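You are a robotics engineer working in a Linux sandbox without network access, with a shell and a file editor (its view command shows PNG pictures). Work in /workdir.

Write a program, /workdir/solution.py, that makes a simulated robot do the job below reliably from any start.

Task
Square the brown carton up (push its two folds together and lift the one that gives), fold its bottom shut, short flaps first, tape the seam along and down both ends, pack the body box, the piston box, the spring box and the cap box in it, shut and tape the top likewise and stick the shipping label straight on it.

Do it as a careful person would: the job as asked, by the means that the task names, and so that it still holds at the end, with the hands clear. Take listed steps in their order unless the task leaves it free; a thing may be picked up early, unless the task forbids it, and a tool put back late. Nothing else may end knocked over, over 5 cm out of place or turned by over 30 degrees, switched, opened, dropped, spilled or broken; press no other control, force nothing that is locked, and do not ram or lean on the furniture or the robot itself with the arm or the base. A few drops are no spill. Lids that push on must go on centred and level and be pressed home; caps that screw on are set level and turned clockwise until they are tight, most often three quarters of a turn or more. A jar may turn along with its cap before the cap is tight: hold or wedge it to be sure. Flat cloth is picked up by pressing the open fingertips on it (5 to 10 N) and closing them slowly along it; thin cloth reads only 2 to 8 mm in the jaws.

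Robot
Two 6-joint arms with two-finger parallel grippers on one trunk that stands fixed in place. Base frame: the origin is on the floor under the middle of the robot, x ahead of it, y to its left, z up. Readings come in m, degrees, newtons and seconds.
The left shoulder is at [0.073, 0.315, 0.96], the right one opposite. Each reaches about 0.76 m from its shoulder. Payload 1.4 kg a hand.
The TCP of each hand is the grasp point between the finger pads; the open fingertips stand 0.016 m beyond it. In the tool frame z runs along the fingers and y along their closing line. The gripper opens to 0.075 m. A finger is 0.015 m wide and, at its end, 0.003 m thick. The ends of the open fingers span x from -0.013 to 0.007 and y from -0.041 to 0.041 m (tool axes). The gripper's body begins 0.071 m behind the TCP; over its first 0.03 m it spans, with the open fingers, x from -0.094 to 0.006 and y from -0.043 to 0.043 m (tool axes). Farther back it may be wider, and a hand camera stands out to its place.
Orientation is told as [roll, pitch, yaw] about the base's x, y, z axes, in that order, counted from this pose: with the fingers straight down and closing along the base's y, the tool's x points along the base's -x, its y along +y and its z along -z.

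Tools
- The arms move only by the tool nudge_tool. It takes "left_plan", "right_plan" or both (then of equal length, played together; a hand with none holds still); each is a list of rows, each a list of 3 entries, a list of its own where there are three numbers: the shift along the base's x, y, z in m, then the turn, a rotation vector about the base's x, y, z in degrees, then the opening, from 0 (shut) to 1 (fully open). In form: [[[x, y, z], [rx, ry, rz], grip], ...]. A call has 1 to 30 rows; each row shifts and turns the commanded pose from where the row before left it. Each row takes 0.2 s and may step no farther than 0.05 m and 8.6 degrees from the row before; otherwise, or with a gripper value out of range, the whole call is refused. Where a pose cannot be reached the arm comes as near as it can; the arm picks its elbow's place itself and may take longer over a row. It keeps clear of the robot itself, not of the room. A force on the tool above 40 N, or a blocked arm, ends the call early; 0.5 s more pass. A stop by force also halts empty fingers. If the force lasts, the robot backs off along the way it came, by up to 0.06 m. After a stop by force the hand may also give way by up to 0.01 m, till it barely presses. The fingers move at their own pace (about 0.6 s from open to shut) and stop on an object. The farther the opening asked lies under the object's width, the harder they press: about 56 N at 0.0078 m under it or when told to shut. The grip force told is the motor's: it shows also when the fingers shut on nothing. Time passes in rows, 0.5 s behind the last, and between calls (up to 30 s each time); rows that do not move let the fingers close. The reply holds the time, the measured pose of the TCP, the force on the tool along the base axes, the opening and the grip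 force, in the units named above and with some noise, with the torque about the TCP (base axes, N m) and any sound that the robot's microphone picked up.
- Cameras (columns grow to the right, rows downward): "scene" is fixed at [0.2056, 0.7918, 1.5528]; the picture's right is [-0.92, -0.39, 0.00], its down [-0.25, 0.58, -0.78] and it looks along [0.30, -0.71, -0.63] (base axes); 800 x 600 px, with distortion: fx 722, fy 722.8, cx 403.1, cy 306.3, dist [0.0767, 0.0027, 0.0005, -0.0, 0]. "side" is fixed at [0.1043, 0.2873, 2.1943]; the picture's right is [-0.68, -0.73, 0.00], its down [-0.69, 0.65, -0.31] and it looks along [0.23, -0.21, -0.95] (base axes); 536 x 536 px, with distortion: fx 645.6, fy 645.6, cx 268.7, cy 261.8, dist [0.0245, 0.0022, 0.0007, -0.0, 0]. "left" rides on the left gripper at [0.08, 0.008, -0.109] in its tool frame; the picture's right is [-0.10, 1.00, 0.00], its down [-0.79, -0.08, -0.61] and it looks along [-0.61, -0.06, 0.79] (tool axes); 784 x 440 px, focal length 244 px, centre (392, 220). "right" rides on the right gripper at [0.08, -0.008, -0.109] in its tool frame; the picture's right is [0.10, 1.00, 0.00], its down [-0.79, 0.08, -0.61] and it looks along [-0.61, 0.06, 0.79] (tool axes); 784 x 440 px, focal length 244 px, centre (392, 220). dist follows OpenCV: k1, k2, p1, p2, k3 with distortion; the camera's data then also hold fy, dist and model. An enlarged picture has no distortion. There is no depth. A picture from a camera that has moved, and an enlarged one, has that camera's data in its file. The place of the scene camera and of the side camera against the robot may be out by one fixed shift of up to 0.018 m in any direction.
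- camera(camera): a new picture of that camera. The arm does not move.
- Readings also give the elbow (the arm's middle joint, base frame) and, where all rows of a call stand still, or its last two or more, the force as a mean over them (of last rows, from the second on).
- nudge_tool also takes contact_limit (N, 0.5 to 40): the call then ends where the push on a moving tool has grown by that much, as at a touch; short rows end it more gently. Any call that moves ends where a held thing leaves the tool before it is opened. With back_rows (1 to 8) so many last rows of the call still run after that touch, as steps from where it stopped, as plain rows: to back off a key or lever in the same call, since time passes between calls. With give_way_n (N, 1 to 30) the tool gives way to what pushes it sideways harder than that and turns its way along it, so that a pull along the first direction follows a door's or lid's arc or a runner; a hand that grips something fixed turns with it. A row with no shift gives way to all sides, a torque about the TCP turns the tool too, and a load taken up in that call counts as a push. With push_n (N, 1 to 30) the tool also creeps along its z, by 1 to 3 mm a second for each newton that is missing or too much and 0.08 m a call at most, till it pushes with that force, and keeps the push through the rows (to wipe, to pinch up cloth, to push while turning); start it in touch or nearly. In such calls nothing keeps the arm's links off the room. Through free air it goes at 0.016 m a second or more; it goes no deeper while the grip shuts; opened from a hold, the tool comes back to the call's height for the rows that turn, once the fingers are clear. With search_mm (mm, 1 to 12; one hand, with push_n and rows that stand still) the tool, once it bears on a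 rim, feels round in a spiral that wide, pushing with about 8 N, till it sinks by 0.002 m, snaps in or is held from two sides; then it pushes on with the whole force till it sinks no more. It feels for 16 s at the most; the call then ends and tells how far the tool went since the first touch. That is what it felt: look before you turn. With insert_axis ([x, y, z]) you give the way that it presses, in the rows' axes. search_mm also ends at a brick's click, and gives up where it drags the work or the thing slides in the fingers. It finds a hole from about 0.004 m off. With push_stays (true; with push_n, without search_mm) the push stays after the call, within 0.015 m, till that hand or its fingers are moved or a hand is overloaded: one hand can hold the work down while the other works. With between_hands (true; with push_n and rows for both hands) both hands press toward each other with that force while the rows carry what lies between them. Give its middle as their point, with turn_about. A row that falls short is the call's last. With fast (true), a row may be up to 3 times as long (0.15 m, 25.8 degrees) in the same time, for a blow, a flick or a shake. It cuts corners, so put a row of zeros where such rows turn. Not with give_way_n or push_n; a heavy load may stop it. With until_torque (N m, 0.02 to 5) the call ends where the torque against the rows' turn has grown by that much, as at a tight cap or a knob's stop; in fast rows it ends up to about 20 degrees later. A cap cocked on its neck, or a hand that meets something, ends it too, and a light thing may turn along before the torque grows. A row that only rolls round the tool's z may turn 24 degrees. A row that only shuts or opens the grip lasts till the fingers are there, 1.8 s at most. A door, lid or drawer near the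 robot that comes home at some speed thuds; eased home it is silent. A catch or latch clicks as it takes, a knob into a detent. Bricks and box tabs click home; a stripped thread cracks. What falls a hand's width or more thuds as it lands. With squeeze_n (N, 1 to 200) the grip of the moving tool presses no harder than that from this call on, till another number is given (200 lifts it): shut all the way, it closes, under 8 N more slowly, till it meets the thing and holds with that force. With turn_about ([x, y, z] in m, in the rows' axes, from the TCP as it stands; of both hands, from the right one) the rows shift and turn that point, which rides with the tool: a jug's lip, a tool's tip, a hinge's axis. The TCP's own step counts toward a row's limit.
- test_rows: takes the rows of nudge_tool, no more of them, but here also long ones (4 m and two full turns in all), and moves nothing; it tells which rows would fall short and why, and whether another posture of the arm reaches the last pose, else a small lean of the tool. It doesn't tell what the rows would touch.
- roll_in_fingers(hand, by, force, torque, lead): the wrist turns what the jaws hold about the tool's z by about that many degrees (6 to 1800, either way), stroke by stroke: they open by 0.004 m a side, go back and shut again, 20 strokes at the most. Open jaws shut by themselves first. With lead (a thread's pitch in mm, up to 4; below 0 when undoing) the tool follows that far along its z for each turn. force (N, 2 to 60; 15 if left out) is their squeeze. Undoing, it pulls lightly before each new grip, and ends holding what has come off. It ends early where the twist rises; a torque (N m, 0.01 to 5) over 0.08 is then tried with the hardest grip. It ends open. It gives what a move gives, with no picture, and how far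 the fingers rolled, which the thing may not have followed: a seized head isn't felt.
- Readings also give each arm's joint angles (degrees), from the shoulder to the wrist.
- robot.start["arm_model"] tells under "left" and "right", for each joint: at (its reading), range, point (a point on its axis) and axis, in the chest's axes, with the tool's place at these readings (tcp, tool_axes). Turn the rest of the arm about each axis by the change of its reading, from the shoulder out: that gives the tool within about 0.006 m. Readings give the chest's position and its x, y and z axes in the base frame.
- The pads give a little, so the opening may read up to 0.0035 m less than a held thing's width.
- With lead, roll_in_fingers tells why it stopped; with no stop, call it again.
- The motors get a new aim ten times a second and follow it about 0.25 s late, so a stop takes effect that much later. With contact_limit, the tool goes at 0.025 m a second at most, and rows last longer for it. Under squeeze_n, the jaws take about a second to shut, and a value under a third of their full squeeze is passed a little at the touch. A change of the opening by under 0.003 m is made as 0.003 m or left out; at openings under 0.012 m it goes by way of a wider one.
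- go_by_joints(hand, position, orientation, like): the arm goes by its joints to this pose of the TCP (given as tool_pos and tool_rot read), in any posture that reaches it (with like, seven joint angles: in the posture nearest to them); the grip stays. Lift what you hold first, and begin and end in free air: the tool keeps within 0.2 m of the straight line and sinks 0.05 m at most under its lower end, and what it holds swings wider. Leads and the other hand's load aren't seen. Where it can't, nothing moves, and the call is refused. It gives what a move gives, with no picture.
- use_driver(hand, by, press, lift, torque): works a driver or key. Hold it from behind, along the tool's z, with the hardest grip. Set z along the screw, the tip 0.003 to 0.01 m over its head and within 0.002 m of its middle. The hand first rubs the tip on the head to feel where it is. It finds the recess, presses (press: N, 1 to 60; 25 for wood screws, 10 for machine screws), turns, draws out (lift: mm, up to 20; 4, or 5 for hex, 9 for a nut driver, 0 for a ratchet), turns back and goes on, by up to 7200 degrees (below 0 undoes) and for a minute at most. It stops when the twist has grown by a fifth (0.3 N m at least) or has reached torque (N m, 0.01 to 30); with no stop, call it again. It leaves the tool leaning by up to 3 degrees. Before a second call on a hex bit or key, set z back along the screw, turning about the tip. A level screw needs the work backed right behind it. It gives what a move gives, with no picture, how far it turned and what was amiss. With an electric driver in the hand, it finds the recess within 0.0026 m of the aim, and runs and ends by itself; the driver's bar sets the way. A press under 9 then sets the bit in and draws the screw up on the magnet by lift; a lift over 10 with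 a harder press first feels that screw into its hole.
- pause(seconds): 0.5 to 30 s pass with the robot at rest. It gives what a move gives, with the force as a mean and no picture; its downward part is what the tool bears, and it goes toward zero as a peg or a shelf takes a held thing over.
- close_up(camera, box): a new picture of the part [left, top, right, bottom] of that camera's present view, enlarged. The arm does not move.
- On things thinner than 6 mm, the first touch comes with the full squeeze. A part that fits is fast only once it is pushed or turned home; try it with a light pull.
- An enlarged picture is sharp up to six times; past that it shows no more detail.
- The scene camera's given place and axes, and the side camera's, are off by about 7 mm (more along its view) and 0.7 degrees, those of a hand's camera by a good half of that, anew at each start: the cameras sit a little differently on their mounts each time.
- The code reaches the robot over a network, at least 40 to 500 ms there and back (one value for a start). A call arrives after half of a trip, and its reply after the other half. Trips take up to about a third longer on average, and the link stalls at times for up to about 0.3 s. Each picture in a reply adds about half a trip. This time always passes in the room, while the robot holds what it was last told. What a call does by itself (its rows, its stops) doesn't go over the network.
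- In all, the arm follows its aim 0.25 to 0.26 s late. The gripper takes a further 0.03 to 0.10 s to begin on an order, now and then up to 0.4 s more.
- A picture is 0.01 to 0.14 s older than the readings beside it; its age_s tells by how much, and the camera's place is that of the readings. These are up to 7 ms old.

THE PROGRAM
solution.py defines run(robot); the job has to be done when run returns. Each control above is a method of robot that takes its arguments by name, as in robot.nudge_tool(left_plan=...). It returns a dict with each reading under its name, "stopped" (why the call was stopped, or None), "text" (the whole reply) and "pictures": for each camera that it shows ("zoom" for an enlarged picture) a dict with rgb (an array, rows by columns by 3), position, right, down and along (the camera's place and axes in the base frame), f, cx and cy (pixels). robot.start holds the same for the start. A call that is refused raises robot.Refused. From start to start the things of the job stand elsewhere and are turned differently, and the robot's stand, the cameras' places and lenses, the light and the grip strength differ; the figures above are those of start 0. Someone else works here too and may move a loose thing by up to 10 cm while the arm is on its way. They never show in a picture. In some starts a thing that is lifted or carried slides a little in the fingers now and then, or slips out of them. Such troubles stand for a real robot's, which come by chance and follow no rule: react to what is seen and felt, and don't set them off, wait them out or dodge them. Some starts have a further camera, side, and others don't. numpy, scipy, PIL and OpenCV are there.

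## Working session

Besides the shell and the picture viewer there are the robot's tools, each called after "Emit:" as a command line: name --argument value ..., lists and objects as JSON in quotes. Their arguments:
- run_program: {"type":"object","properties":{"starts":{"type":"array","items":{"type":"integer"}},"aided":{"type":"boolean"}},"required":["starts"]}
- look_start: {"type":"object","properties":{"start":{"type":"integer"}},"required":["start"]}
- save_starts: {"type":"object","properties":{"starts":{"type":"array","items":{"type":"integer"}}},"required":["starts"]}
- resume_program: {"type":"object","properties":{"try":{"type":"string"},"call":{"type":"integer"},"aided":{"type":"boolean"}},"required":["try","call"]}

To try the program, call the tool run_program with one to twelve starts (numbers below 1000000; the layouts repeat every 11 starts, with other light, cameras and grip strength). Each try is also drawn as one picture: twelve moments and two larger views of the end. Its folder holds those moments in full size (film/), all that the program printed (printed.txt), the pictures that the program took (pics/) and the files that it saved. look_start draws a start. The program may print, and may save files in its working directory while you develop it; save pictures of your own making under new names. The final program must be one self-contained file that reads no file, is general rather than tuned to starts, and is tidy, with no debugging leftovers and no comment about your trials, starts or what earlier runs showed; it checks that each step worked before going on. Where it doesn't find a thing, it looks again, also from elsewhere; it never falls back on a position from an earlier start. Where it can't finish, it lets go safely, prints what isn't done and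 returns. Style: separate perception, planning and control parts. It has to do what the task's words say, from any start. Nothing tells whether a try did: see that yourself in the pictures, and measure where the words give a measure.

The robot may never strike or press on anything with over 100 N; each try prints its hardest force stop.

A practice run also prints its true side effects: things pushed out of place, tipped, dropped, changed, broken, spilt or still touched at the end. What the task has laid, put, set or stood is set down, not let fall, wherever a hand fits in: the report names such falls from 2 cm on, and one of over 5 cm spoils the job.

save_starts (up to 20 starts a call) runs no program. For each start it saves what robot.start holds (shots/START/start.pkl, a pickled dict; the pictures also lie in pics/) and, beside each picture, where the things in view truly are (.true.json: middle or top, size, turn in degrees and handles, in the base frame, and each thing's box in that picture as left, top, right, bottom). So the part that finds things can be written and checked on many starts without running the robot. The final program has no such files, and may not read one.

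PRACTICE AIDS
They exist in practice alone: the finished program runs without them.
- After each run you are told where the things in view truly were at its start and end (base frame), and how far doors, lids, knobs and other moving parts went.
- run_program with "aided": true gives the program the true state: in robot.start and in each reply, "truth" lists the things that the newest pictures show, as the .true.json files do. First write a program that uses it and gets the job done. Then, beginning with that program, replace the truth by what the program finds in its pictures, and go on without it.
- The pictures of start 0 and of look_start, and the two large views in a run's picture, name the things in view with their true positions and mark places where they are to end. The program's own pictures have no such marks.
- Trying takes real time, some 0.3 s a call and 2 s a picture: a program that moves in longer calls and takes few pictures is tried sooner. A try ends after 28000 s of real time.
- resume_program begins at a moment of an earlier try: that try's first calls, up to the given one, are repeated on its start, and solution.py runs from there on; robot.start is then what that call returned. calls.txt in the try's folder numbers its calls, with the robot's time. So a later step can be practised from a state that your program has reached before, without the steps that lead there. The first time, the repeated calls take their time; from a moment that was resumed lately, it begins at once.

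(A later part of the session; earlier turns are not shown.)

```bash
cd /workdir && cat src/geom.py src/space.py src/model.py src/world_dev.py
```

```text
import itertools
import math
import numpy as np
import cv2
from scipy.spatial.transform import Rotation

# ---------------------------------------------------------------------------
# Geometry
# ---------------------------------------------------------------------------

X, Y, Z = np.eye(3)
TOOL_DOWN = np.diag([-1.0, 1.0, -1.0])


def vec(*values):
    return np.array(values, float)


def unit(v):
    v = np.asarray(v, float)
    return v / math.sqrt(v @ v)


def cross(a, b):
    return vec(a[1] * b[2] - a[2] * b[1], a[2] * b[0] - a[0] * b[2], a[0] * b[1] - a[1] * b[0])


def rot(axis, degrees):
    return cv2.Rodrigues(unit(axis) * math.radians(degrees))[0]


def rotvec(matrix):
    """Rotation vector of a matrix, in degrees."""
    return np.degrees(Rotation.from_matrix(matrix).as_rotvec())


def from_rotvec(degrees):
    return cv2.Rodrigues(np.radians(np.asarray(degrees, float)))[0]


def wrap(degrees, period=360.0):
    return (degrees + period / 2) % period - period / 2


def heading(v):
    return math.degrees(math.atan2(v[1], v[0]))


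def level(degrees):
    return vec(math.cos(math.radians(degrees)), math.sin(math.radians(degrees)), 0)


class Pose:
    """A rigid placement: position p and rotation matrix R."""

    def __init__(self, p=(0, 0, 0), R=None):
        self.p = np.array(p, float)
        self.R = np.eye(3) if R is None else np.array(R, float)

    def __mul__(self, other):
        if isinstance(other, Pose):
            return Pose(self.p + self.R @ other.p, self.R @ other.R)
        return np.asarray(other, float) @ self.R.T + self.p

    def inv(self):
        return Pose(-self.R.T @ self.p, self.R.T)

    def shifted(self, shift):
        return Pose(self.p + np.asarray(shift, float), self.R)

    def backed(self, distance):
        """The same pose, drawn back along its own z."""
        return self.shifted(-distance * self.R[:, 2])

    def turned(self, axis, degrees, about=None):
        turn = rot(axis, degrees)
        about = self.p if about is None else np.asarray(about, float)
        return Pose(about + turn @ (self.p - about), turn @ self.R)

    def toward(self, other, share):
        turn = from_rotvec(share * rotvec(other.R @ self.R.T))
        return Pose(self.p + share * (other.p - self.p), turn @ self.R)

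    def gap(self, other):
        """Distance (m) and angle (degrees) to another pose."""
        return np.linalg.norm(other.p - self.p), np.linalg.norm(rotvec(other.R @ self.R.T))

    def __repr__(self):
        return 'Pose(%s, %s)' % (np.round(self.p, 4).tolist(), np.round(to_rpy(self.R), 1).tolist())


def nudged(pose, values):
    """A pose shifted by the first three values and turned by the rotation vector in the last three."""
    return Pose(pose.p + values[:3], from_rotvec(values[3:6]) @ pose.R)


def from_rpy(rpy):
    return Rotation.from_euler('xyz', rpy, degrees=True).as_matrix() @ TOOL_DOWN


def to_rpy(R):
    return Rotation.from_matrix(R @ TOOL_DOWN).as_euler('xyz', degrees=True)


def axes_zx(z, x):
    """Axes with this z, and x as near to the given direction as it can be."""
    z = unit(z)
    x = unit(np.asarray(x, float) - z * np.dot(x, z))
    return np.column_stack([x, cross(z, x), z])


def axes_zy(z, y):
    z = unit(z)
    y = unit(np.asarray(y, float) - z * np.dot(y, z))
    return np.column_stack([cross(y, z), y, z])


def aim(yaw, lean=0.0, roll=0.0):
    """Tool axes: fingers down, then leaning out by `lean` toward `yaw`, rolled about their own line."""
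    return rot(Z, yaw) @ rot(Y, -lean) @ TOOL_DOWN @ rot(Z, roll)


# ---------------------------------------------------------------------------
# Kinematics
# ---------------------------------------------------------------------------

SIDE = {'left': 1.0, 'right': -1.0}
OTHER = {'left': 'right', 'right': 'left'}
SHOULDER_Z = 0.96
UPPER_ARM, FOREARM, FOREARM_RISE, WRIST, HAND, FINGER_OFFSET = 0.264, 0.245, 0.06, 0.074, 0.1663, 0.044
JOINT_RANGE = np.array([[-148, 173], [-88, 118], [2, 175], [-88, 88], [2, 178], [-118, 118]], float)


def arm_base(hand):
    return vec(0.06, 0.3 * SIDE[hand], SHOULDER_Z)


def chain(hand, q):
    """The tool's pose, and a point on each joint's axis with that axis, at these joint angles."""
    side = SIDE[hand]
    yaw, upper, fore, pitch = np.radians([-side * q[0], q[1], q[1] + q[2] - 90, q[1] + q[2] + q[3] - 90])
    out, across = vec(math.cos(yaw), math.sin(yaw), 0), vec(-math.sin(yaw), math.cos(yaw), 0)

    def ahead(angle):
        return math.cos(angle) * out - math.sin(angle) * Z

    def above(angle):
        return math.sin(angle) * out + math.cos(angle) * Z

    shoulder = arm_base(hand) + 0.02 * out
    elbow = shoulder + UPPER_ARM * above(upper)
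    forearm = elbow + FOREARM * ahead(fore) + FOREARM_RISE * above(fore)
    along, up = ahead(pitch), above(pitch)
    wrist = forearm + WRIST * along
    swing, roll = math.radians(side * (q[4] - 90)), math.radians(-side * q[5])
    z = math.cos(swing) * along + math.sin(swing) * across
    sideways = math.cos(swing) * across - math.sin(swing) * along
    x = math.sin(roll) * sideways - math.cos(roll) * up
    y = math.cos(roll) * sideways + math.sin(roll) * up
    tool = Pose(wrist + HAND * z + FINGER_OFFSET * x, np.array([x, y, z]).T)
    points = np.array([arm_base(hand), shoulder, elbow, forearm, wrist, wrist])
    return tool, points, np.array([-side * Z, across, across, across, side * up, -side * z])


def forward(hand, q):
    return chain(hand, q)[0]


def inverse(hand, pose):
    """Joint angles (elbow up) for a tool pose, and their least distance from a limit in degrees."""
    side = SIDE[hand]
    w = pose.p - FINGER_OFFSET * pose.R[:, 0] - HAND * pose.R[:, 2] - arm_base(hand)
    yaw = math.atan2(w[1], w[0])
    c, s = math.cos(yaw), math.sin(yaw)
    local = np.array([[c, s, 0], [-s, c, 0], [0, 0, 1]]) @ pose.R
    z = local[:, 2]
    swing = math.asin(max(-1.0, min(1.0, z[1])))
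    pitch = math.atan2(-z[2], z[0])
    if pitch < -math.pi / 2:
        pitch += 2 * math.pi
    r = math.hypot(w[0], w[1]) - 0.02 - WRIST * math.cos(pitch)
    h = w[2] + WRIST * math.sin(pitch)
    fore = math.hypot(FOREARM, FOREARM_RISE)
    cosine = (r * r + h * h - UPPER_ARM ** 2 - fore ** 2) / (2 * UPPER_ARM * fore)
    bend = math.acos(max(-1.0, min(1.0, cosine)))
    q2 = math.atan2(r, h) - math.atan2(fore * math.sin(bend), UPPER_ARM + fore * math.cos(bend))
    q3 = bend + math.atan2(FOREARM_RISE, FOREARM)
    q4 = pitch - q2 - (q3 - math.pi / 2)
    down = vec(-math.sin(pitch), 0, -math.cos(pitch))
    roll = math.atan2(np.dot(cross(down, local[:, 0]), z), np.dot(down, local[:, 0]))
    q = np.degrees([-side * yaw, q2, q3, q4, math.pi / 2 + side * swing, -side * roll])
    q[3] = wrap(q[3])
    margin = min(np.min(q - JOINT_RANGE[:, 0]), np.min(JOINT_RANGE[:, 1] - q), math.degrees(bend) - 8)
    if cosine > 1:
        margin = min(margin, -8 - 200 * (cosine - 1))
    return q, margin


def true_joints(hand, told, offset):
    """The joint angles behind a pose that the motors tell. The offset holds six angles and a shift."""
    return inverse(hand, told.shifted(offset[6:]))[0] + offset[:6]


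def told_pose(hand, q, offset):
    """The pose to order for these joint angles, within the motors' ranges."""
    q = inverse(hand, forward(hand, q - offset[:6]).shifted(-offset[6:]))[0]
    return forward(hand, np.clip(q, JOINT_RANGE[:, 0] + 0.5, JOINT_RANGE[:, 1] - 0.5))


JOINT_STIFFNESS = np.array([80.0, 80.0, 80.0, 10.0, 10.0, 10.0])


def jacobian(hand, q, point):
    """Shift of a point fixed in the tool (rows 0-2) and turn (rows 3-5) for each radian of each joint."""
    tool, points, axes = chain(hand, q)
    return np.vstack([np.cross(axes, tool * point - points).T, axes.T])


# ---------------------------------------------------------------------------
# Planning: room for the arms
# ---------------------------------------------------------------------------

TABLE_Z = 0.74
FULL_OPENING = 0.075
FINGERTIP = vec(0, 0, 0.016)

# Spheres (x, y, z in the tool's axes, radius) that stand for one shut finger and for the rest of the hand.
FINGER_SPHERES = np.array([
    [0.0005, 0.001, 0.010, 0.006], [-0.005, 0.001, -0.002, 0.010], [-0.007, 0.003, -0.023, 0.013], [-0.027, 0.003, -0.025, 0.010],
    [-0.008, 0.011, -0.052, 0.015], [-0.040, 0.010, -0.046, 0.014], [-0.063, 0.012, -0.056, 0.013], [-0.084, 0.013, -0.063, 0.012]])
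PALM_SPHERES = np.array([
    [-0.012, 0.026, -0.078, 0.020], [-0.012, -0.026, -0.078, 0.020], [-0.076, 0.026, -0.078, 0.020],
    [-0.076, -0.026, -0.078, 0.020], [-0.046, 0, -0.098, 0.042], [-0.044, 0, -0.135, 0.034],
    [0.010, 0, -0.123, 0.012], [0.048, 0, -0.123, 0.012], [0.087, 0, -0.121, 0.023]])
LINK_SHARES = np.array([(1 - s) * np.eye(4)[i] + s * np.eye(4)[i + 1]
                        for i, n in enumerate((5, 6, 2)) for s in np.linspace(0, 1, n + 1)[1:]])
LINKS = len(LINK_SHARES) + 1
FINGERS = slice(LINKS + len(PALM_SPHERES), LINKS + len(PALM_SPHERES) + 2 * len(FINGER_SPHERES))
KNUCKLES = FINGERS.start + np.flatnonzero(np.tile(FINGER_SPHERES[:, 2] < -0.02, 2))


class Box:
    """A block in the room: its middle and axes, and its half sizes."""

    def __init__(self, frame, half):
        self.frame, self.half = frame, np.array(half, float)

    def moved(self, pose):
        return Box(pose * self.frame, self.half)

    def corners(self):
        return self.frame * (self.half * np.array([(x, y, z) for x in (-1, 1) for y in (-1, 1) for z in (-1, 1)]))


class Room:
    """A set of blocks to keep clear of."""

    def __init__(self, boxes, base=None):
        parts = [np.array(part) for part in zip(*[([box.frame.p], box.frame.R, [box.half]) for box in boxes])]
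        if base is not None:
            parts = [np.concatenate(pair) for pair in zip(parts, (base.middles, base.axes, base.halves))]
        self.middles, self.axes, self.halves = parts

    def plus(self, boxes):
        return Room(boxes, self)

    def gap(self, spheres):
        """Least gap between the spheres and the blocks."""
        over = np.abs((spheres[:, :3] - self.middles) @ self.axes) - self.halves
        outside = np.sqrt((np.maximum(over, 0) ** 2).sum(axis=2)) + np.minimum(over.max(axis=2), 0)
        return (outside - spheres[:, 3]).min()


TABLE = Box(Pose((0.7, 0, TABLE_Z - 0.2)), (0.5, 1.2, 0.2))
TRUNK = [Box(Pose((0, 0, 0.70)), (0.13, 0.44, 0.225)), Box(Pose((-0.02, 0, 1.4)), (0.07, 0.07, 0.5))]


def hand_spheres(opening=0.0, held=None):
    """The hand at this opening (m), with the spheres of what it holds, in the tool's axes."""
    finger = FINGER_SPHERES + (0, opening / 2, 0, 0)
    return np.vstack([PALM_SPHERES, finger, finger * (1, -1, 1, 1)] + ([] if held is None else [held]))


SHUT_HAND, OPEN_HAND = hand_spheres(), hand_spheres(FULL_OPENING)


def arm_spheres(hand, q, shape=SHUT_HAND):
    """Spheres (x, y, z, radius) that stand for the arm and its hand at these joint angles."""
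    tool, points, axes = chain(hand, q)
    spheres = np.empty((LINKS + len(shape), 4))
    spheres[:LINKS - 1, :3], spheres[:LINKS, 3] = LINK_SHARES @ points[1:5], 0.044
    spheres[LINKS - 1, :3] = points[4] + 0.048 * SIDE[hand] * axes[4]
    spheres[LINKS:, :3], spheres[LINKS:, 3] = tool * shape[:, :3], shape[:, 3]
    return spheres


def clearance(a, b):
    """Least gap between two sets of spheres."""
    return (np.sqrt(((a[:, None, :3] - b[None, :, :3]) ** 2).sum(axis=2)) - a[:, None, 3] - b[None, :, 3]).min()


def ease(room, left=None, right=None, shapes=None, fingers=None, apart=0.035):
    """How freely the arms stand at these poses: 1 is ample, 0 is just enough.

    The fingers, which are meant to touch the work, are only kept clear of the room `fingers`."""
    marks, arms = [], []
    for hand, pose in (('left', left), ('right', right)):
        if pose is not None:
            q, margin = inverse(hand, pose)
            spheres = arm_spheres(hand, q, (shapes or {}).get(hand, SHUT_HAND))
            marks += [(margin - 4) / 14, (room.gap(spheres[7:FINGERS.start]) - 0.005) / 0.025,
                      (room.gap(spheres[KNUCKLES]) + 0.001) / 0.008]
            if len(spheres) > FINGERS.stop and fingers is not None:
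                marks.append((fingers.gap(spheres[FINGERS.stop:]) - 0.005) / 0.02)
            if fingers is not None:
                marks.append(fingers.gap(spheres[FINGERS]) / 0.015)
            spheres[FINGERS, 3] -= 0.008
            arms.append(spheres)
    if len(arms) == 2:
        marks.append((clearance(*arms) - apart) / 0.04)
    return blend(marks)


def blend(marks):
    """One mark for many: a little under the least of them."""
    marks = np.asarray(marks, float)
    return marks.min() - math.log(np.exp(8 * (marks.min() - marks)).sum()) / 8


def best(score, bounds, rounds=30, tries=2, enough=0.8):
    """The parameters within the bounds that score highest, by an evolution strategy, and their score."""
    low, high = np.array(bounds, float).T
    chance, count = np.random.default_rng(0), 12 + 3 * len(low)
    weights = np.log(count // 3 + 0.5) - np.log(np.arange(count // 3) + 1)
    weights /= weights.sum()
    top, top_mark = None, -np.inf
    for _ in range(tries):
        middle, spread = np.full(len(low), 0.5), np.eye(len(low)) * 0.09
        for k in range(rounds):
            trials = middle + chance.normal(size=(count * (1 if k else 3), len(low))) @ np.linalg.cholesky(spread).T
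            trials = np.clip(trials, 0, 1)
            marks = np.array([score(*(low + trial * (high - low))) for trial in trials])
            order = np.argsort(-marks)[:len(weights)]
            if marks[order[0]] > top_mark:
                top, top_mark = trials[order[0]], marks[order[0]]
            steps = trials[order] - middle
            middle, spread = middle + weights @ steps, 0.65 * spread + 0.35 * (steps.T * weights) @ steps
            if k > 4 and marks[order[0]] - marks[order[-1]] < 0.015:
                break
        if top_mark > enough:
            break
    return low + top * (high - low), top_mark


def standing_off(room, hand, pose, shift, shape=SHUT_HAND):
    """A free pose for the hand, as near as may be to this pose shifted."""
    def score(*values):
        free = ease(room, **{hand: nudged(pose.shifted(shift), values)}, shapes={hand: shape}, fingers=room)
        return blend([free, 0.5]) - 15 * np.linalg.norm(values[:3]) - 0.02 * np.linalg.norm(values[3:])

    values, mark = best(score, [(-0.025, 0.025)] * 3 + [(-15, 15)] * 3, 10, 1)
    return nudged(pose.shifted(shift), values if mark > score(*[0] * 6) else [0] * 6)


def sweep(stations, step=7.0):
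    """Joint angles along straight lines between these, no farther apart than the step."""
    out = [stations[0]]
    for a, b in zip(stations, stations[1:]):
        n = max(1, math.ceil(np.abs((b - a) * (1.5, 1.5, 1.3, 1, 1, 0.7)).max() / step))
        out += [a + (b - a) * (i + 1) / n for i in range(n)]
    return out


def route(hand, start, goal, room, shape, other):
    """Joint angles for a way through free air past the room and the other arm's spheres, and its least gap."""
    def gap(q):
        spheres = arm_spheres(hand, q, shape)
        return min(room.gap(spheres[7:]), clearance(spheres, other) - 0.025)

    ends = [inverse(hand, pose)[0] for pose in (start, goal)]
    slack = [max(0.0, 0.025 - gap(q)) for q in ends]

    def least(stations):
        way = sweep(stations)
        spare = [max(s * max(0.0, 1 - np.abs(q - end).max() / 14) for s, end in zip(slack, ends)) for q in way]
        return min(gap(q) + s for q, s in zip(way, spare))

    def detour(*p):
        vias = [inverse(hand, Pose(pose.p + p[i:i + 3], pose.toward(far, p[i + 3]).R))
                for pose, far, i in ((start, goal, 0), (goal, start, 4))]
        return [ends[0], vias[0][0], vias[1][0], ends[1]], min(vias[0][1], vias[1][1])

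    def score(*p):
        stations, margin = detour(*p)
        if margin < -10:
            return margin / 14 - 5
        return blend([(margin - 4) / 8, least(stations) / 0.02, 1.4]) - 5e-4 * np.abs(np.diff(stations, axis=0)).sum()

    stations = ends
    if least(stations) < 0.02:
        values, _ = best(score, [(-0.14, 0.1), (-0.16, 0.16), (-0.02, 0.2), (0, 0.5)] * 2, 8, 2, 0.4)
        if detour(*values)[1] > 2:
            stations = max(stations, detour(*values)[0], key=least)
    return sweep(stations), least(stations)


# ---------------------------------------------------------------------------
# The things of the job
# ---------------------------------------------------------------------------

CARD = 0.004
LENGTH, WIDTH, DEPTH, FLAP = 0.21, 0.15, 0.096, 0.076
SHORT_INSET, FLAP_GAP = 0.004, 0.0025
GOODS = {'body box': 'red', 'piston box': 'green', 'spring box': 'yellow', 'cap box': 'blue'}
GOODS_HALF = vec(0.024, 0.044, 0.017)


def wall_frames(opening):
    """Each wall's middle on its inner face, in the carton's axes: x round the tube, y along it, z inward.

    The carton's axes lie in the middle of its front wall, whose bottom flap is at -y and whose inside faces +z."""
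    up = vec(math.cos(math.radians(opening)), 0, math.sin(math.radians(opening)))
    a, b = vec(-LENGTH / 2, 0, CARD / 2), vec(LENGTH / 2, 0, CARD / 2)
    return {'front': Pose((a + b) / 2), 'right': Pose(b + WIDTH / 2 * up, rot(Y, -opening)),
            'back': Pose((a + b) / 2 + WIDTH * up, rot(Y, 180)), 'left': Pose(a + WIDTH / 2 * up, rot(Y, 180 - opening))}


def carton_boxes(pose, opening, flaps):
    """The walls and flaps as blocks. `flaps` gives the inward fold of each (wall, end); the bottom end is -1."""
    boxes = {}
    for wall, frame in wall_frames(opening).items():
        short = wall in ('left', 'right')
        half_span, half_depth = (WIDTH if short else LENGTH) / 2, DEPTH / 2 - SHORT_INSET * short
        frame = pose * frame
        boxes[wall] = Box(frame * Pose((0, 0, -CARD / 2)), (half_span, half_depth, CARD / 2))
        for end in (-1, 1):
            hinge = frame * Pose((0, end * half_depth, 0), rot(X, end * flaps.get((wall, end), 0.0)))
            boxes[wall, end] = Box(hinge * Pose((0, end * FLAP / 2, -CARD / 2)), (half_span - FLAP_GAP, FLAP / 2, CARD / 2))
    return boxes


TRAY_HALF = vec(0.095, 0.125, 0.0055)
FEEDER_HALF = vec(0.06, 0.059, 0.0375)
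LABEL_HALF = vec(0.038, 0.057, 0.0003)
GUN_HEIGHT = 0.029
ROLL, ROLLER, HANDLE = vec(0.0355, 0.009, 0), vec(0.142, -0.052, 0), vec(-0.0895, -0.018, 0)


def gun_boxes(pose):
    """The tape gun as blocks. Its axes: x from the handle to the nose, z along the axle of the roll."""
    roll = [Box(Pose(ROLL, rot(Z, angle)), (0.052, 0.030, GUN_HEIGHT)) for angle in (0, 60, 120)]
    nose = Box(Pose((0.115, -0.032, 0), rot(Z, -35)), (0.045, 0.015, GUN_HEIGHT))
    return [box.moved(pose) for box in roll + [nose, Box(Pose(HANDLE), (0.0625, 0.011, 0.017))]]


def disc(middle, radius, half_height):
    """Blocks that together make an upright cylinder."""
    return [Box(Pose(middle, rot(Z, angle)), (0.99 * radius, 0.267 * radius, half_height)) for angle in range(0, 180, 30)]


# How the things look: blocks in their own axes, each with its colour.
LOOKS = {name: [(Box(Pose(), GOODS_HALF), colour), (Box(Pose(GOODS_HALF * Z), (0.02, 0.022, 0.0002)), 'white')] for name, colour in GOODS.items()}
LOOKS['tray'] = [(Box(Pose(), TRAY_HALF), 'dark')]
LOOKS['label'] = [(Box(Pose((0, 0.03, -0.038)), FEEDER_HALF - (0.001, 0.005, 0)), 'dark'), (Box(Pose(), LABEL_HALF), 'white')]
LOOKS['gun'] = ([(box, 'brown') for box in disc(ROLL, 0.0535, 0.025)] + [(box, 'red') for box in disc(ROLL + 0.025 * Z, 0.035, 0.001)]
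                + [(Box(Pose(HANDLE), (0.064, 0.0096, 0.015)), 'red'), (Box(Pose((0.112, -0.032, 0), rot(Z, -35)), (0.04, 0.012, 0.025)), None)])
HEIGHTS = {'carton': CARD / 2, 'tray': TRAY_HALF[2], 'label': 0.0755, 'gun': GUN_HEIGHT, **dict.fromkeys(GOODS, 0.005 + GOODS_HALF[2])}


class World:
    """Development stand-in for perception: the truth."""
    GUN = {0: (0.595, -0.225, 0), 7: (0.467, -0.293, 0), 9: (0.535, -0.29, 0)}
    OFFSETS = {5: ([0, 0, -.35, .95, -.3, .5], [.4, .3, 0, -.9, .65, -1.7]), 3: ([.5, -.3, .5, .4, 1.3, 1], [.3, -.6, .8, -2.3, -1.2, -1.8])}

    def __init__(self, n):
        L = dict(_LAYOUT[n % 11]); L.setdefault('grey goods tray', {'centre': np.mean([L[k]['centre'] for k in GOODS], 0) - (0, 0, 0.017), 'yaw': -90}); P = lambda k: Pose(L[k]['centre'], rot(Z, L[k]['yaw']))
        self.n = n
        self.tray, self.label = P('grey goods tray'), P('shipping label')
        self.goods = {k: P(k) for k in GOODS}
        self.gun = P('red tape gun') if 'red tape gun' in L else Pose((*self.GUN[n % 11][:2], 0.769), rot(Z, self.GUN[n % 11][2]))
        self.carton, self.opening, self.flaps = P('brown carton'), 2.0, {}
        self.edge = self.tray.p[0] - 0.16; self.gun_home = self.gun

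    def fixtures(self):
        x, y = self.tray.p[0], self.label.p[1]
        board = Box(Pose((x + 0.25, self.tray.p[1] - 0.30, TABLE_Z), rot(Y, 25)) * Pose((0.05, 0, 0.18)), (0.05, 0.26, 0.19))
        return TRUNK + [board, Box(self.tray, TRAY_HALF), Box(self.label * Pose((0, 0.013, -0.0375)), FEEDER_HALF + (0, 0.013, 0)),
                        Box(Pose((x + 0.215, self.tray.p[1] - 0.645 - 0.15, TABLE_Z)), (0.125, 0.15, 0.08)), Box(Pose((0.5, y - 0.22 - 0.2, 1.0)), (1, 0.2, 1))]

    def clutter(self, gun=True):
        return self.fixtures() + [Box(pose, GOODS_HALF) for pose in self.goods.values()] + (gun_boxes(self.gun) if gun and self.gun else [])

    def carton_boxes(self):
        return list(carton_boxes(self.carton, self.opening, self.flaps).values())

    def room(self, gun=True):
        return Room([TABLE] + self.clutter(gun) + self.carton_boxes())

    def see_gun(self, arms):
        for cam in ('side', 'scene', 'right'):
            F = {t['name']: t for t in arms.robot.camera(camera=cam).get('truth') or []}
            if DRY: return
            if 'red tape gun' in F:
                t = F['red tape gun']; log('   gun', t['centre'], t['yaw'], t['tilt'], 'expected', self.gun and self.gun.p, self.gun and round(heading(self.gun.R[:, 0])))
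                if self.gun: self.gun = Pose(t['centre'], rot(Z, t['yaw']))
                return

    def standing(self):
        return abs(self.carton.R[2, 1]) > 0.7

    def see_goods(self, arms):
        F = {t['name']: t for t in arms.robot.camera(camera='side').get('truth') or []}
        if DRY: return
        for k in GOODS:
            if k in F:
                t = F[k]
                if k in self.goods and np.linalg.norm(self.goods[k].p - t['centre']) > 0.0005: log('   goods', k, t['centre'], t['yaw'], t['tilt'])
                self.goods[k] = Pose(t['centre'], rot(Z, t['yaw']))

    def see_carton(self, arms):
        r = arms.robot.camera(camera='side')
        if DRY: self.opening = 90 if self.opening > 2 or arms.goal["left"][1][2] < -10 else 2; return
        F = {t['name'].replace('brown carton ', ''): t for t in r['truth']}
        if 'left wall' in T: self.opening = T['left wall']['now']
        if 'left wall' not in F and 'back wall' in F: self.opening = 180 - F['back wall']['now']
        for w in ('front', 'back', 'left', 'right'):
            for e, name in ((-1, 'bottom'), (1, 'top')):
                if '%s %s flap' % (w, name) in T: self.flaps[w, e] = T['%s %s flap' % (w, name)]['now']
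        B = carton_boxes(Pose(), self.opening, self.flaps); a, b = [], []
        for k, box in B.items():
            name = 'brown carton' if k == 'front' else k + ' wall' if isinstance(k, str) else '%s %s flap' % (k[0], 'top' if k[1] > 0 else 'bottom')
            if name in F: a.append(box.frame.p); b.append(F[name]['centre'])
        a, b = np.array(a), np.array(b)
        u, _, v = np.linalg.svd((b - b.mean(0)).T @ (a - a.mean(0))); R = u @ np.diag([1, 1, np.linalg.det(u @ v)]) @ v
        self.carton = Pose(b.mean(0) - R @ a.mean(0), R)
        log('   carton', self.carton.p, 'x', R[:, 0].round(2), 'y', R[:, 1].round(2), 'open %.0f' % self.opening, ' '.join('%s%s=%.0f' % (w.replace('back', 'k')[0], 'bt'[e > 0], v) for (w, e), v in sorted(self.flaps.items(), key=lambda i: i[0][::-1]) if abs(v) > 1.5), 'n', len(a), 'fit %.4f' % np.abs(self.carton * a - b).max())
DRY = os.getcwd().endswith('dry')
```

```bash
cd /workdir && cat src/steps.py | head -330
```

```text
# ---------------------------------------------------------------------------
# Control: the steps of the job
# ---------------------------------------------------------------------------

GUN_WEIGHT, CARTON_WEIGHT, GOODS_WEIGHT = 3.3, 1.0, 1.0
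SPRING_BACK, HOLDS = 56.0, 3


class Packer:
    def __init__(self, arms, world):
        self.arms, self.world = arms, world
        self.stand = self.taping_grasp = None

    def approach(self, grips, **goals):
        """Travel to free poses near the given ones; each goal is a pose and the way to stand off from it."""
        room = self.world.room()
        self.arms.travel(room, **{hand: standing_off(room, hand, *goal, hand_spheres(grips[hand] * FULL_OPENING)) for hand, goal in goals.items()},
                         grips=grips)

    def withdraw(self, **shifts):
        """Take the hands off the work, each about this way."""
        arms, room = self.arms, self.world.room()
        arms.move(**{hand: standing_off(room, hand, arms.goal[hand][0], shift, arms.shape(hand)) for hand, shift in shifts.items()}, step=0.02)

    # The tape gun

    def take_gun(self, grasp):
        arms, world = self.arms, self.world
        hand = world.gun * grasp
        arms.travel(world.room(), right=hand.shifted(0.075 * Z), grips={'right': GUN_GRIP})
        arms.move(right=hand, step=0.02)
        arms.settle('right', within=0.003)
        arms.set_grip(right=0)
        if not 0.014 < arms.width('right') < 0.03:
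            raise Failed('the tape gun is not in the hand')
        self.gun_in_hand = arms.pose('right').inv() * world.gun
        arms.held['right'] = placed(self.gun_in_hand, GUN_SPHERES)
        arms.load['right'] = self.gun_in_hand.p, GUN_WEIGHT
        world.gun = None
        arms.move(right=[arms.pose('right').shifted(0.02 * Z), hand.shifted(0.085 * Z)], step=0.015)

    def put_gun(self, pose):
        arms, world = self.arms, self.world
        hand = pose * self.gun_in_hand.inv()
        arms.travel(world.room(), right=hand.shifted(0.085 * Z))
        arms.move(right=hand.shifted(0.012 * Z), step=0.02)
        arms.settle('right', within=0.004)
        arms.load['right'] = self.gun_in_hand.p, 0.0
        arms.move(right=hand, step=0.005)
        arms.load['right'] = arms.held['right'] = None
        world.gun = pose
        arms.set_grip(right=GUN_GRIP)
        arms.move(right=hand.shifted(0.075 * Z))

    def turn_gun_round(self):
        """Leave the gun at its stand, where the hand can take it the way round that taping needs."""
        world = self.world
        self.stand, self.taping_grasp = plan_gun_stand(world)
        place, grasp = plan_gun_turn(world, self.taping_grasp)
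        self.arms.travel(world.room(), left=REST['left'], grips={'left': 0})
        self.take_gun(grasp)
        self.put_gun(place)
        world.see_gun(self.arms)
        self.take_gun(self.taping_grasp)
        self.put_gun(self.stand)
        world.see_gun(self.arms)

    def put_gun_back(self):
        world = self.world
        place, grasp = plan_gun_turn(world, self.taping_grasp)
        self.arms.travel(world.room(), left=REST['left'])
        world.see_gun(self.arms)
        self.take_gun(self.taping_grasp)
        self.put_gun(place)
        world.see_gun(self.arms)
        self.take_gun(grasp)
        self.put_gun(world.gun_home)
        world.see_gun(self.arms)

    # Squaring the carton up

    def drag_blank(self, goal):
        arms, world = self.arms, self.world
        plan = Dragging.plan(world, goal)
        arms.travel(world.room(), **{hand: plan.hand(hand, 0, 0.05) for hand in SIDE}, grips={'left': 0, 'right': 0})
        arms.move(**{hand: [plan.hand(hand, 0, 0.005), (plan.hand(hand, 0), -5 * Z)] for hand in SIDE}, step=0.015)
        shares = np.linspace(0, 1, 9)
        ways = {hand: [plan.hand(hand, share) for share in shares] for hand in SIDE}
        arms.move(**{hand: [(b, -5 * Z + 2.2 * (b.p - a.p) / (a.gap(b)[0] + 1e-4)) for a, b in zip(way, way[1:])]
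                     for hand, way in ways.items()}, step=0.012)
        here = {hand: arms.pose(hand) for hand in SIDE}
        arms.move(**{hand: [(pose, -3 * Z), pose.shifted(0.05 * Z)] for hand, pose in here.items()})
        world.carton = goal

    def place_blank(self):
        world = self.world
        world.see_carton(self.arms)
        goal = plan_blank(world)
        for _ in range(4):
            distance, angle = (world.carton * Pose(BLANK_MIDDLE)).gap(goal * Pose(BLANK_MIDDLE))
            log('   blank off', distance, angle)  #DEV
            if distance < 0.009 and angle < 4:
                return
            self.drag_blank(goal)
            world.see_carton(self.arms)

    def lift_fold(self, plan, openings):
        """Lead the right-hand fold along its arc: pushed toward the other fold at first, then round."""
        def force(opening):
            radial = rot(Y, -opening) @ X
            return plan.carton.R @ (min(3.0, 0.5 + opening / 14) * cross(radial, Y) - np.interp(opening, (0, 25, 50, 100), (6, 4.5, 2, 0)) * radial)

        self.arms.point['right'] = OUTER_TIP
        self.arms.move(right=[(plan.fold(opening), force(opening)) for opening in openings], step=0.01)
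        self.arms.point['right'] = FINGERTIP

    def pin_blank(self, plan, table):
        """Slide the left fingertips over the lower flap's edge till they meet the upper flap, and press the lower one down."""
        arms, height = self.arms, 0.0068
        for _ in range(3):
            inward = plan.carton.R @ Y
            arms.move([arms.pose('left').shifted(0.016 * Z), plan.pin(-0.012, table + 0.02), plan.pin(-0.012, table + height)], step=0.006)
            arms.settle('left')
            arms.move(plan.pin(0.007, table + height), step=0.004)
            ledge = arms.feel_down('left', drift=0.8 * inward)[0] - TABLE_Z - table
            log('   ledge', ledge)  #DEV
            if 0.0018 < ledge < 0.0062 or DRY:
                return arms.move(left=(arms.pose('left'), 2 * inward - 15 * Z))
            height += 0.0015 if ledge < 0.004 else -0.0015
            arms.move(left=arms.pose('left').shifted(0.004 * Z - 0.01 * inward))
            self.world.see_carton(arms)
            plan.carton = self.world.carton
        raise Failed('the finger does not find the lower flap')

    def open_blank(self):
        arms, world = self.arms, self.world
        plan, beside = Squaring.plan(world), vec(0.014, 0, 0)
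        arms.travel(world.room(), plan.pin(-0.025, 0.06), plan.fold(2, beside + 0.07 * Z), grips={'left': 0, 'right': 1})
        arms.move(plan.pin(-0.025, 0.011), plan.fold(2, beside + 0.012 * Z), step=0.015)
        arms.settle('left', 'right', within=0.003)
        arms.point['right'] = OUTER_TIP
        table, plan.floor = np.subtract(arms.feel_down('left', 'right'), TABLE_Z)
        arms.point['right'] = FINGERTIP
        log('   table', table, plan.floor)  #DEV
        arms.move(right=(plan.fold(2, beside), -Z))
        self.pin_blank(plan, table)
        world.see_carton(arms)
        plan.carton = world.carton
        arms.move(right=(plan.fold(2), plan.carton.R @ vec(-6, 0, -1.5)), step=0.005)
        if arms.pose('right').gap(plan.fold(2))[0] > 0.02 and not DRY:
            raise Failed('the blank slides away')
        self.lift_fold(plan, np.linspace(2, 30, 6)[1:])
        world.see_carton(arms)
        if world.opening < 8:
            raise Failed('the carton did not open')
        start, last = 30, 138
        for _ in range(3):
            self.lift_fold(plan, np.linspace(start, last, 10)[1:])
            arms.wait(12)
            world.see_carton(arms)  #DEV
            arms.move(right=[plan.fold(opening) for opening in np.linspace(last, 90, 5)[1:]] + [plan.fold(85, (0.025, 0, 0.01))], step=0.02)
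            world.see_carton(arms)
            if world.opening > 85:
                break
            start = world.opening - 10
        arms.push(left=-1 * Z)
        arms.move(arms.pose('left').shifted(0.03 * Z).backed(0.04), plan.fold(85, (0.04, 0, 0.05)))
        world.see_carton(arms)

    def square_up(self):
        self.open_blank()

    # Turning the carton over

    def bring(self, x, y, seam, end):
        """Stand the carton here with this end up, if need be by way of other places."""
        world, goal = self.world, standing_pose(x, y, seam, end)
        kind = FlapCarrying if world.goods else FlapSliding
        anywhere = range(0, 360, 45), [(-0.03, 0.12), (-0.08, 0.08), (-30, 30)]
        plan, mark = kind.plan(world, goal, end)
        if mark < 0.25:
            plan, mark = kind.plan(world, goal, end, *anywhere)
            if mark < 0.15 and not world.standing():
                turn = rot(Z, -42 - heading(-end * world.carton.R[:, 1]))
                handy = Pose(world.carton * BODY_MIDDLE, turn @ world.carton.R) * Pose(-BODY_MIDDLE)
                slide, slide_mark = FlapSliding.plan(world, handy, end, (0,), [(0, 0.08), (-0.05, 0.06), (-8, 10)])
                if slide_mark > mark:
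                    self.carry_by_flap(slide)
                    plan, mark = kind.plan(world, goal, end, *anywhere)
            self.carry_by_flap(plan)
            plan, mark = kind.plan(world, goal, end)
        self.carry_by_flap(plan)

    def carry_by_flap(self, plan):
        arms, world, hand = self.arms, self.world, plan.hand_name
        arms.travel(world.room(), **{OTHER[hand]: REST[OTHER[hand]], hand: plan.hand(0, 0, 0.055)}, grips={hand: FLAP_GRIP})
        arms.move(**{hand: plan.hand(0, 0)}, step=0.015)
        arms.settle(hand, within=0.002)
        arms.set_grip(**{hand: 0})
        log('   flap grip', arms.width(hand))  #DEV
        arms.load[hand] = plan.grasp.inv().p, CARTON_WEIGHT
        arms.move(**{hand: [plan.hand(share) for share in np.linspace(0, 1, 13)]}, step=0.02)
        world.see_carton(arms)  #DEV
        arms.settle(hand, within=0.003)
        arms.load[hand] = None
        arms.move(**{hand: plan.hand(1, -0.001)}, step=0.008)
        world.see_carton(arms)  #DEV
        arms.set_grip(**{hand: FLAP_GRIP})
        arms.move(**{hand: plan.hand(1, 0, 0.05)}, step=0.02)
        world.carton = plan.goal
        self.withdraw(**{hand: -0.025 * plan.hand(1, 0).R[:, 2]})
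        world.see_carton(arms)

    def tip_over(self):
        """Lay the carton from its open end on to a short wall."""
        arms, world = self.arms, self.world
        plan, _ = Tipping.plan(world)

        def pinch(stages, squeeze=8.0, **pace):
            hands = [plan.hands(*stage) for stage in stages]
            arms.move([(left, -squeeze * across) for left, _, across in hands], [(right, squeeze * across) for _, right, across in hands], **pace)

        left, right, across = plan.hands(0)
        self.approach({'left': 1, 'right': 1}, left=(left, 0.015 * Z + 0.025 * across), right=(right, 0.015 * Z - 0.025 * across))
        arms.point = {'left': pad_of(left.R, -across), 'right': pad_of(right.R, across)}
        pinch([(0, 0, 0.008)], 0, step=0.015)
        arms.settle('left', 'right', within=0.002)
        pinch([(0,)], 1.5, step=0.004)
        pinch([(0,)])
        arms.load = {hand: (arms.point[hand], CARTON_WEIGHT / 2) for hand in SIDE}
        for first, last, lift in ((0, 8, 0.0), (8, 30, 0.0), (30, plan.CREST, 0.002), (plan.CREST, 70, 0.002), (70, 90, 0.003)):
            pinch([(tilt, lift) for tilt in np.linspace(first, last, 8)[1:]], step=0.01)
            world.see_carton(arms)  #DEV
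            c = plan.body(last) * plan.carton; log('      want', c.p, c.R[:, 0], c.R[:, 1], *[(1000 * ((world.carton * Pose(BODY_MIDDLE)).inv() * arms.tip(h))).round() for h in SIDE])  #DEV
        arms.load = {hand: None for hand in SIDE}
        pinch([(90, -0.005)], step=0.004)
        pinch([(90, -0.003, 0), (90, 0, 0.012)], 0, step=0.008)
        arms.point = {hand: FINGERTIP for hand in SIDE}
        world.carton, across = plan.body(90) * plan.carton, plan.hands(90)[2]
        self.withdraw(left=0.015 * Z + 0.02 * across, right=0.015 * Z - 0.02 * across)
        world.see_carton(arms)

    # Folding

    def reach_flaps(self, plan, **radii):
        arms = self.arms
        starts = {hand: plan.hand(hand, 0, 0.008, radii.get(hand)) for hand in SIDE}
        self.approach({hand: opening / FULL_OPENING for hand, opening in plan.OPENINGS.items()}, **{hand: (pose, 0.02 * plan.rim.R @ plan.way(hand)) for hand, pose in starts.items()})
        arms.move(**starts, step=0.012)
        arms.settle('left', 'right', within=0.003)

    def bend(self, plan, hands, steady=None, fold=-8):
        """Fold the flaps of these hands, always aiming a little beyond where they have got to.
        `steady` holds the pose and the force of the other hand if that stays; it takes up the push."""
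        arms = self.arms
        shift, strength, axis, higher = np.zeros(3), 0.9, plan.rim.R @ plan.AXIS, dict.fromkeys(hands, 0.0)
        for _ in range(40):
            goal = min(fold + 12, plan.last)
            keys = {hand: (plan.hand(hand, goal, 0, plan.radius(goal) + higher[hand]).shifted(shift),
                           strength * np.clip(goal / 20, 0, 1) * plan.push(hand, (fold + goal) / 2)) for hand in hands}
            if steady:
                push = axis @ keys[hands[0]][1]
                keys[OTHER[hands[0]]] = steady[0], steady[1] - push * axis - 0.6 * max(0.0, abs(push) - 4) * Z
            if not arms.move(**keys, hold=15 if strength > 2 else 0):
                break
            if steady:
                shift = axis * (axis @ (arms.touch(OTHER[hands[0]]) - steady[0] * FINGERTIP))
            reached = {hand: plan.reached(hand, arms.touch(hand) - shift) for hand in hands}
            higher = {hand: np.clip(0.8 * higher[hand] + 0.6 * reached[hand][1], -0.008, 0.012) for hand in hands}
            fold = np.mean([reached[hand][0] for hand in hands])
            strength = np.clip(strength + 0.018 * (goal - fold), 0.5, 2.7)
            if strength > 2: self.world.see_carton(arms)  #DEV
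            log('        goal', goal, 'fold', fold, 'shift', round(1000 * (shift @ axis)), 'strength', strength, 'low', [round(1000 * r[1]) for r in reached.values()])  #DEV
            if fold > goal + 15 and strength < 1.2 and not DRY:
                raise Failed('the fingers miss the flap')
            if fold > plan.last - 5:
                return
        raise Failed('a flap does not fold')

    def fold_short_flaps(self):
        arms, world = self.arms, self.world
        last = 143 if rim_of(world.carton)[1] < 0 else 138
        plan, _ = ShortFolding.plan(world, last)
        self.reach_flaps(plan)
        self.bend(plan, list(SIDE))
        for k in range(HOLDS):
            if k:
                self.bend(plan, list(SIDE), fold=78)
            arms.wait(3)
            arms.move(*([plan.hand(hand, fold) for fold in np.linspace(last, 68, 5)[1:]] for hand in SIDE), step=0.006)
            world.see_carton(arms)  #DEV
        world.flaps.update({upper_flap(world.carton, way): last - SPRING_BACK for way in (X, -X)})
        self.withdraw(left=0.02 * Z, right=0.02 * Z)
        world.see_carton(arms)

    def fold_long_flaps(self):
        arms, world = self.arms, self.world
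        plan, _ = LongFolding.plan(world, 90)
        self.reach_flaps(plan, left=plan.BRACE)
        self.bend(plan, ['right'], (plan.hand('left', 8, 0, plan.BRACE), NO_FORCE))
        inward = -plan.rim.R @ plan.way('right')
        arms.push(left=NO_FORCE, right=-8 * Z)
        hook = arms.pose('right')
        hook = hook.shifted((FULL_OPENING - plan.HOOK) / 2 * np.sign(hook.R[:, 1] @ inward) * hook.R[:, 1])
        arms.move((arms.pose('left'), -4 * inward), (hook, 4 * inward - 8 * Z), {'right': plan.HOOK / FULL_OPENING}, step=0.005)
        world.see_carton(arms)  #DEV
        arms.move(arms.pose('left').shifted(0.006 * inward), (arms.pose('right'), -9 * Z), step=0.012)
        world.see_carton(arms)
        plan.rim = rim_of(world.carton)[0]
        arms.move(plan.hand('left', 0, 0.006), step=0.012)
        self.bend(plan, ['left'], (arms.pose('right'), -9 * Z))
        arms.push(left=-9 * Z, right=-9 * Z)
        world.see_carton(arms)
        plan.rim = rim_of(world.carton)[0]
        arms.wait(12)
        arms.move(left=[plan.hand('left', fold, 0.004) for fold in (70, 50, 30)], step=0.015)
        world.flaps.update({upper_flap(world.carton, plan.way(hand)): fold for hand, fold in (('left', 45), ('right', 90))})
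        world.see_carton(arms)
        self.withdraw(left=plan.rim.R @ (0.02 * plan.way('left') + 0.015 * Z))
        arms.travel(world.room(), left=plan.seam_hand(40, 0.012)[0].shifted(0.015 * Z), grips={'left': SEAM_OPENING / FULL_OPENING})
        extra = {}
        for fold in np.linspace(40, 90, 6):
            pose, push = plan.seam_hand(fold)
            arms.steer({'left': (pose, 6.0 * push * max(0, fold - 52) / 38)}, extra, 4.0)
        world.see_carton(arms)  #DEV
        self.seam_hold = plan.seam_hand(90)[0]
        arms.move(left=(self.seam_hold, -15 * Z))
        world.flaps.update({upper_flap(world.carton, way): 90 for way in (Y, -Y)})
```

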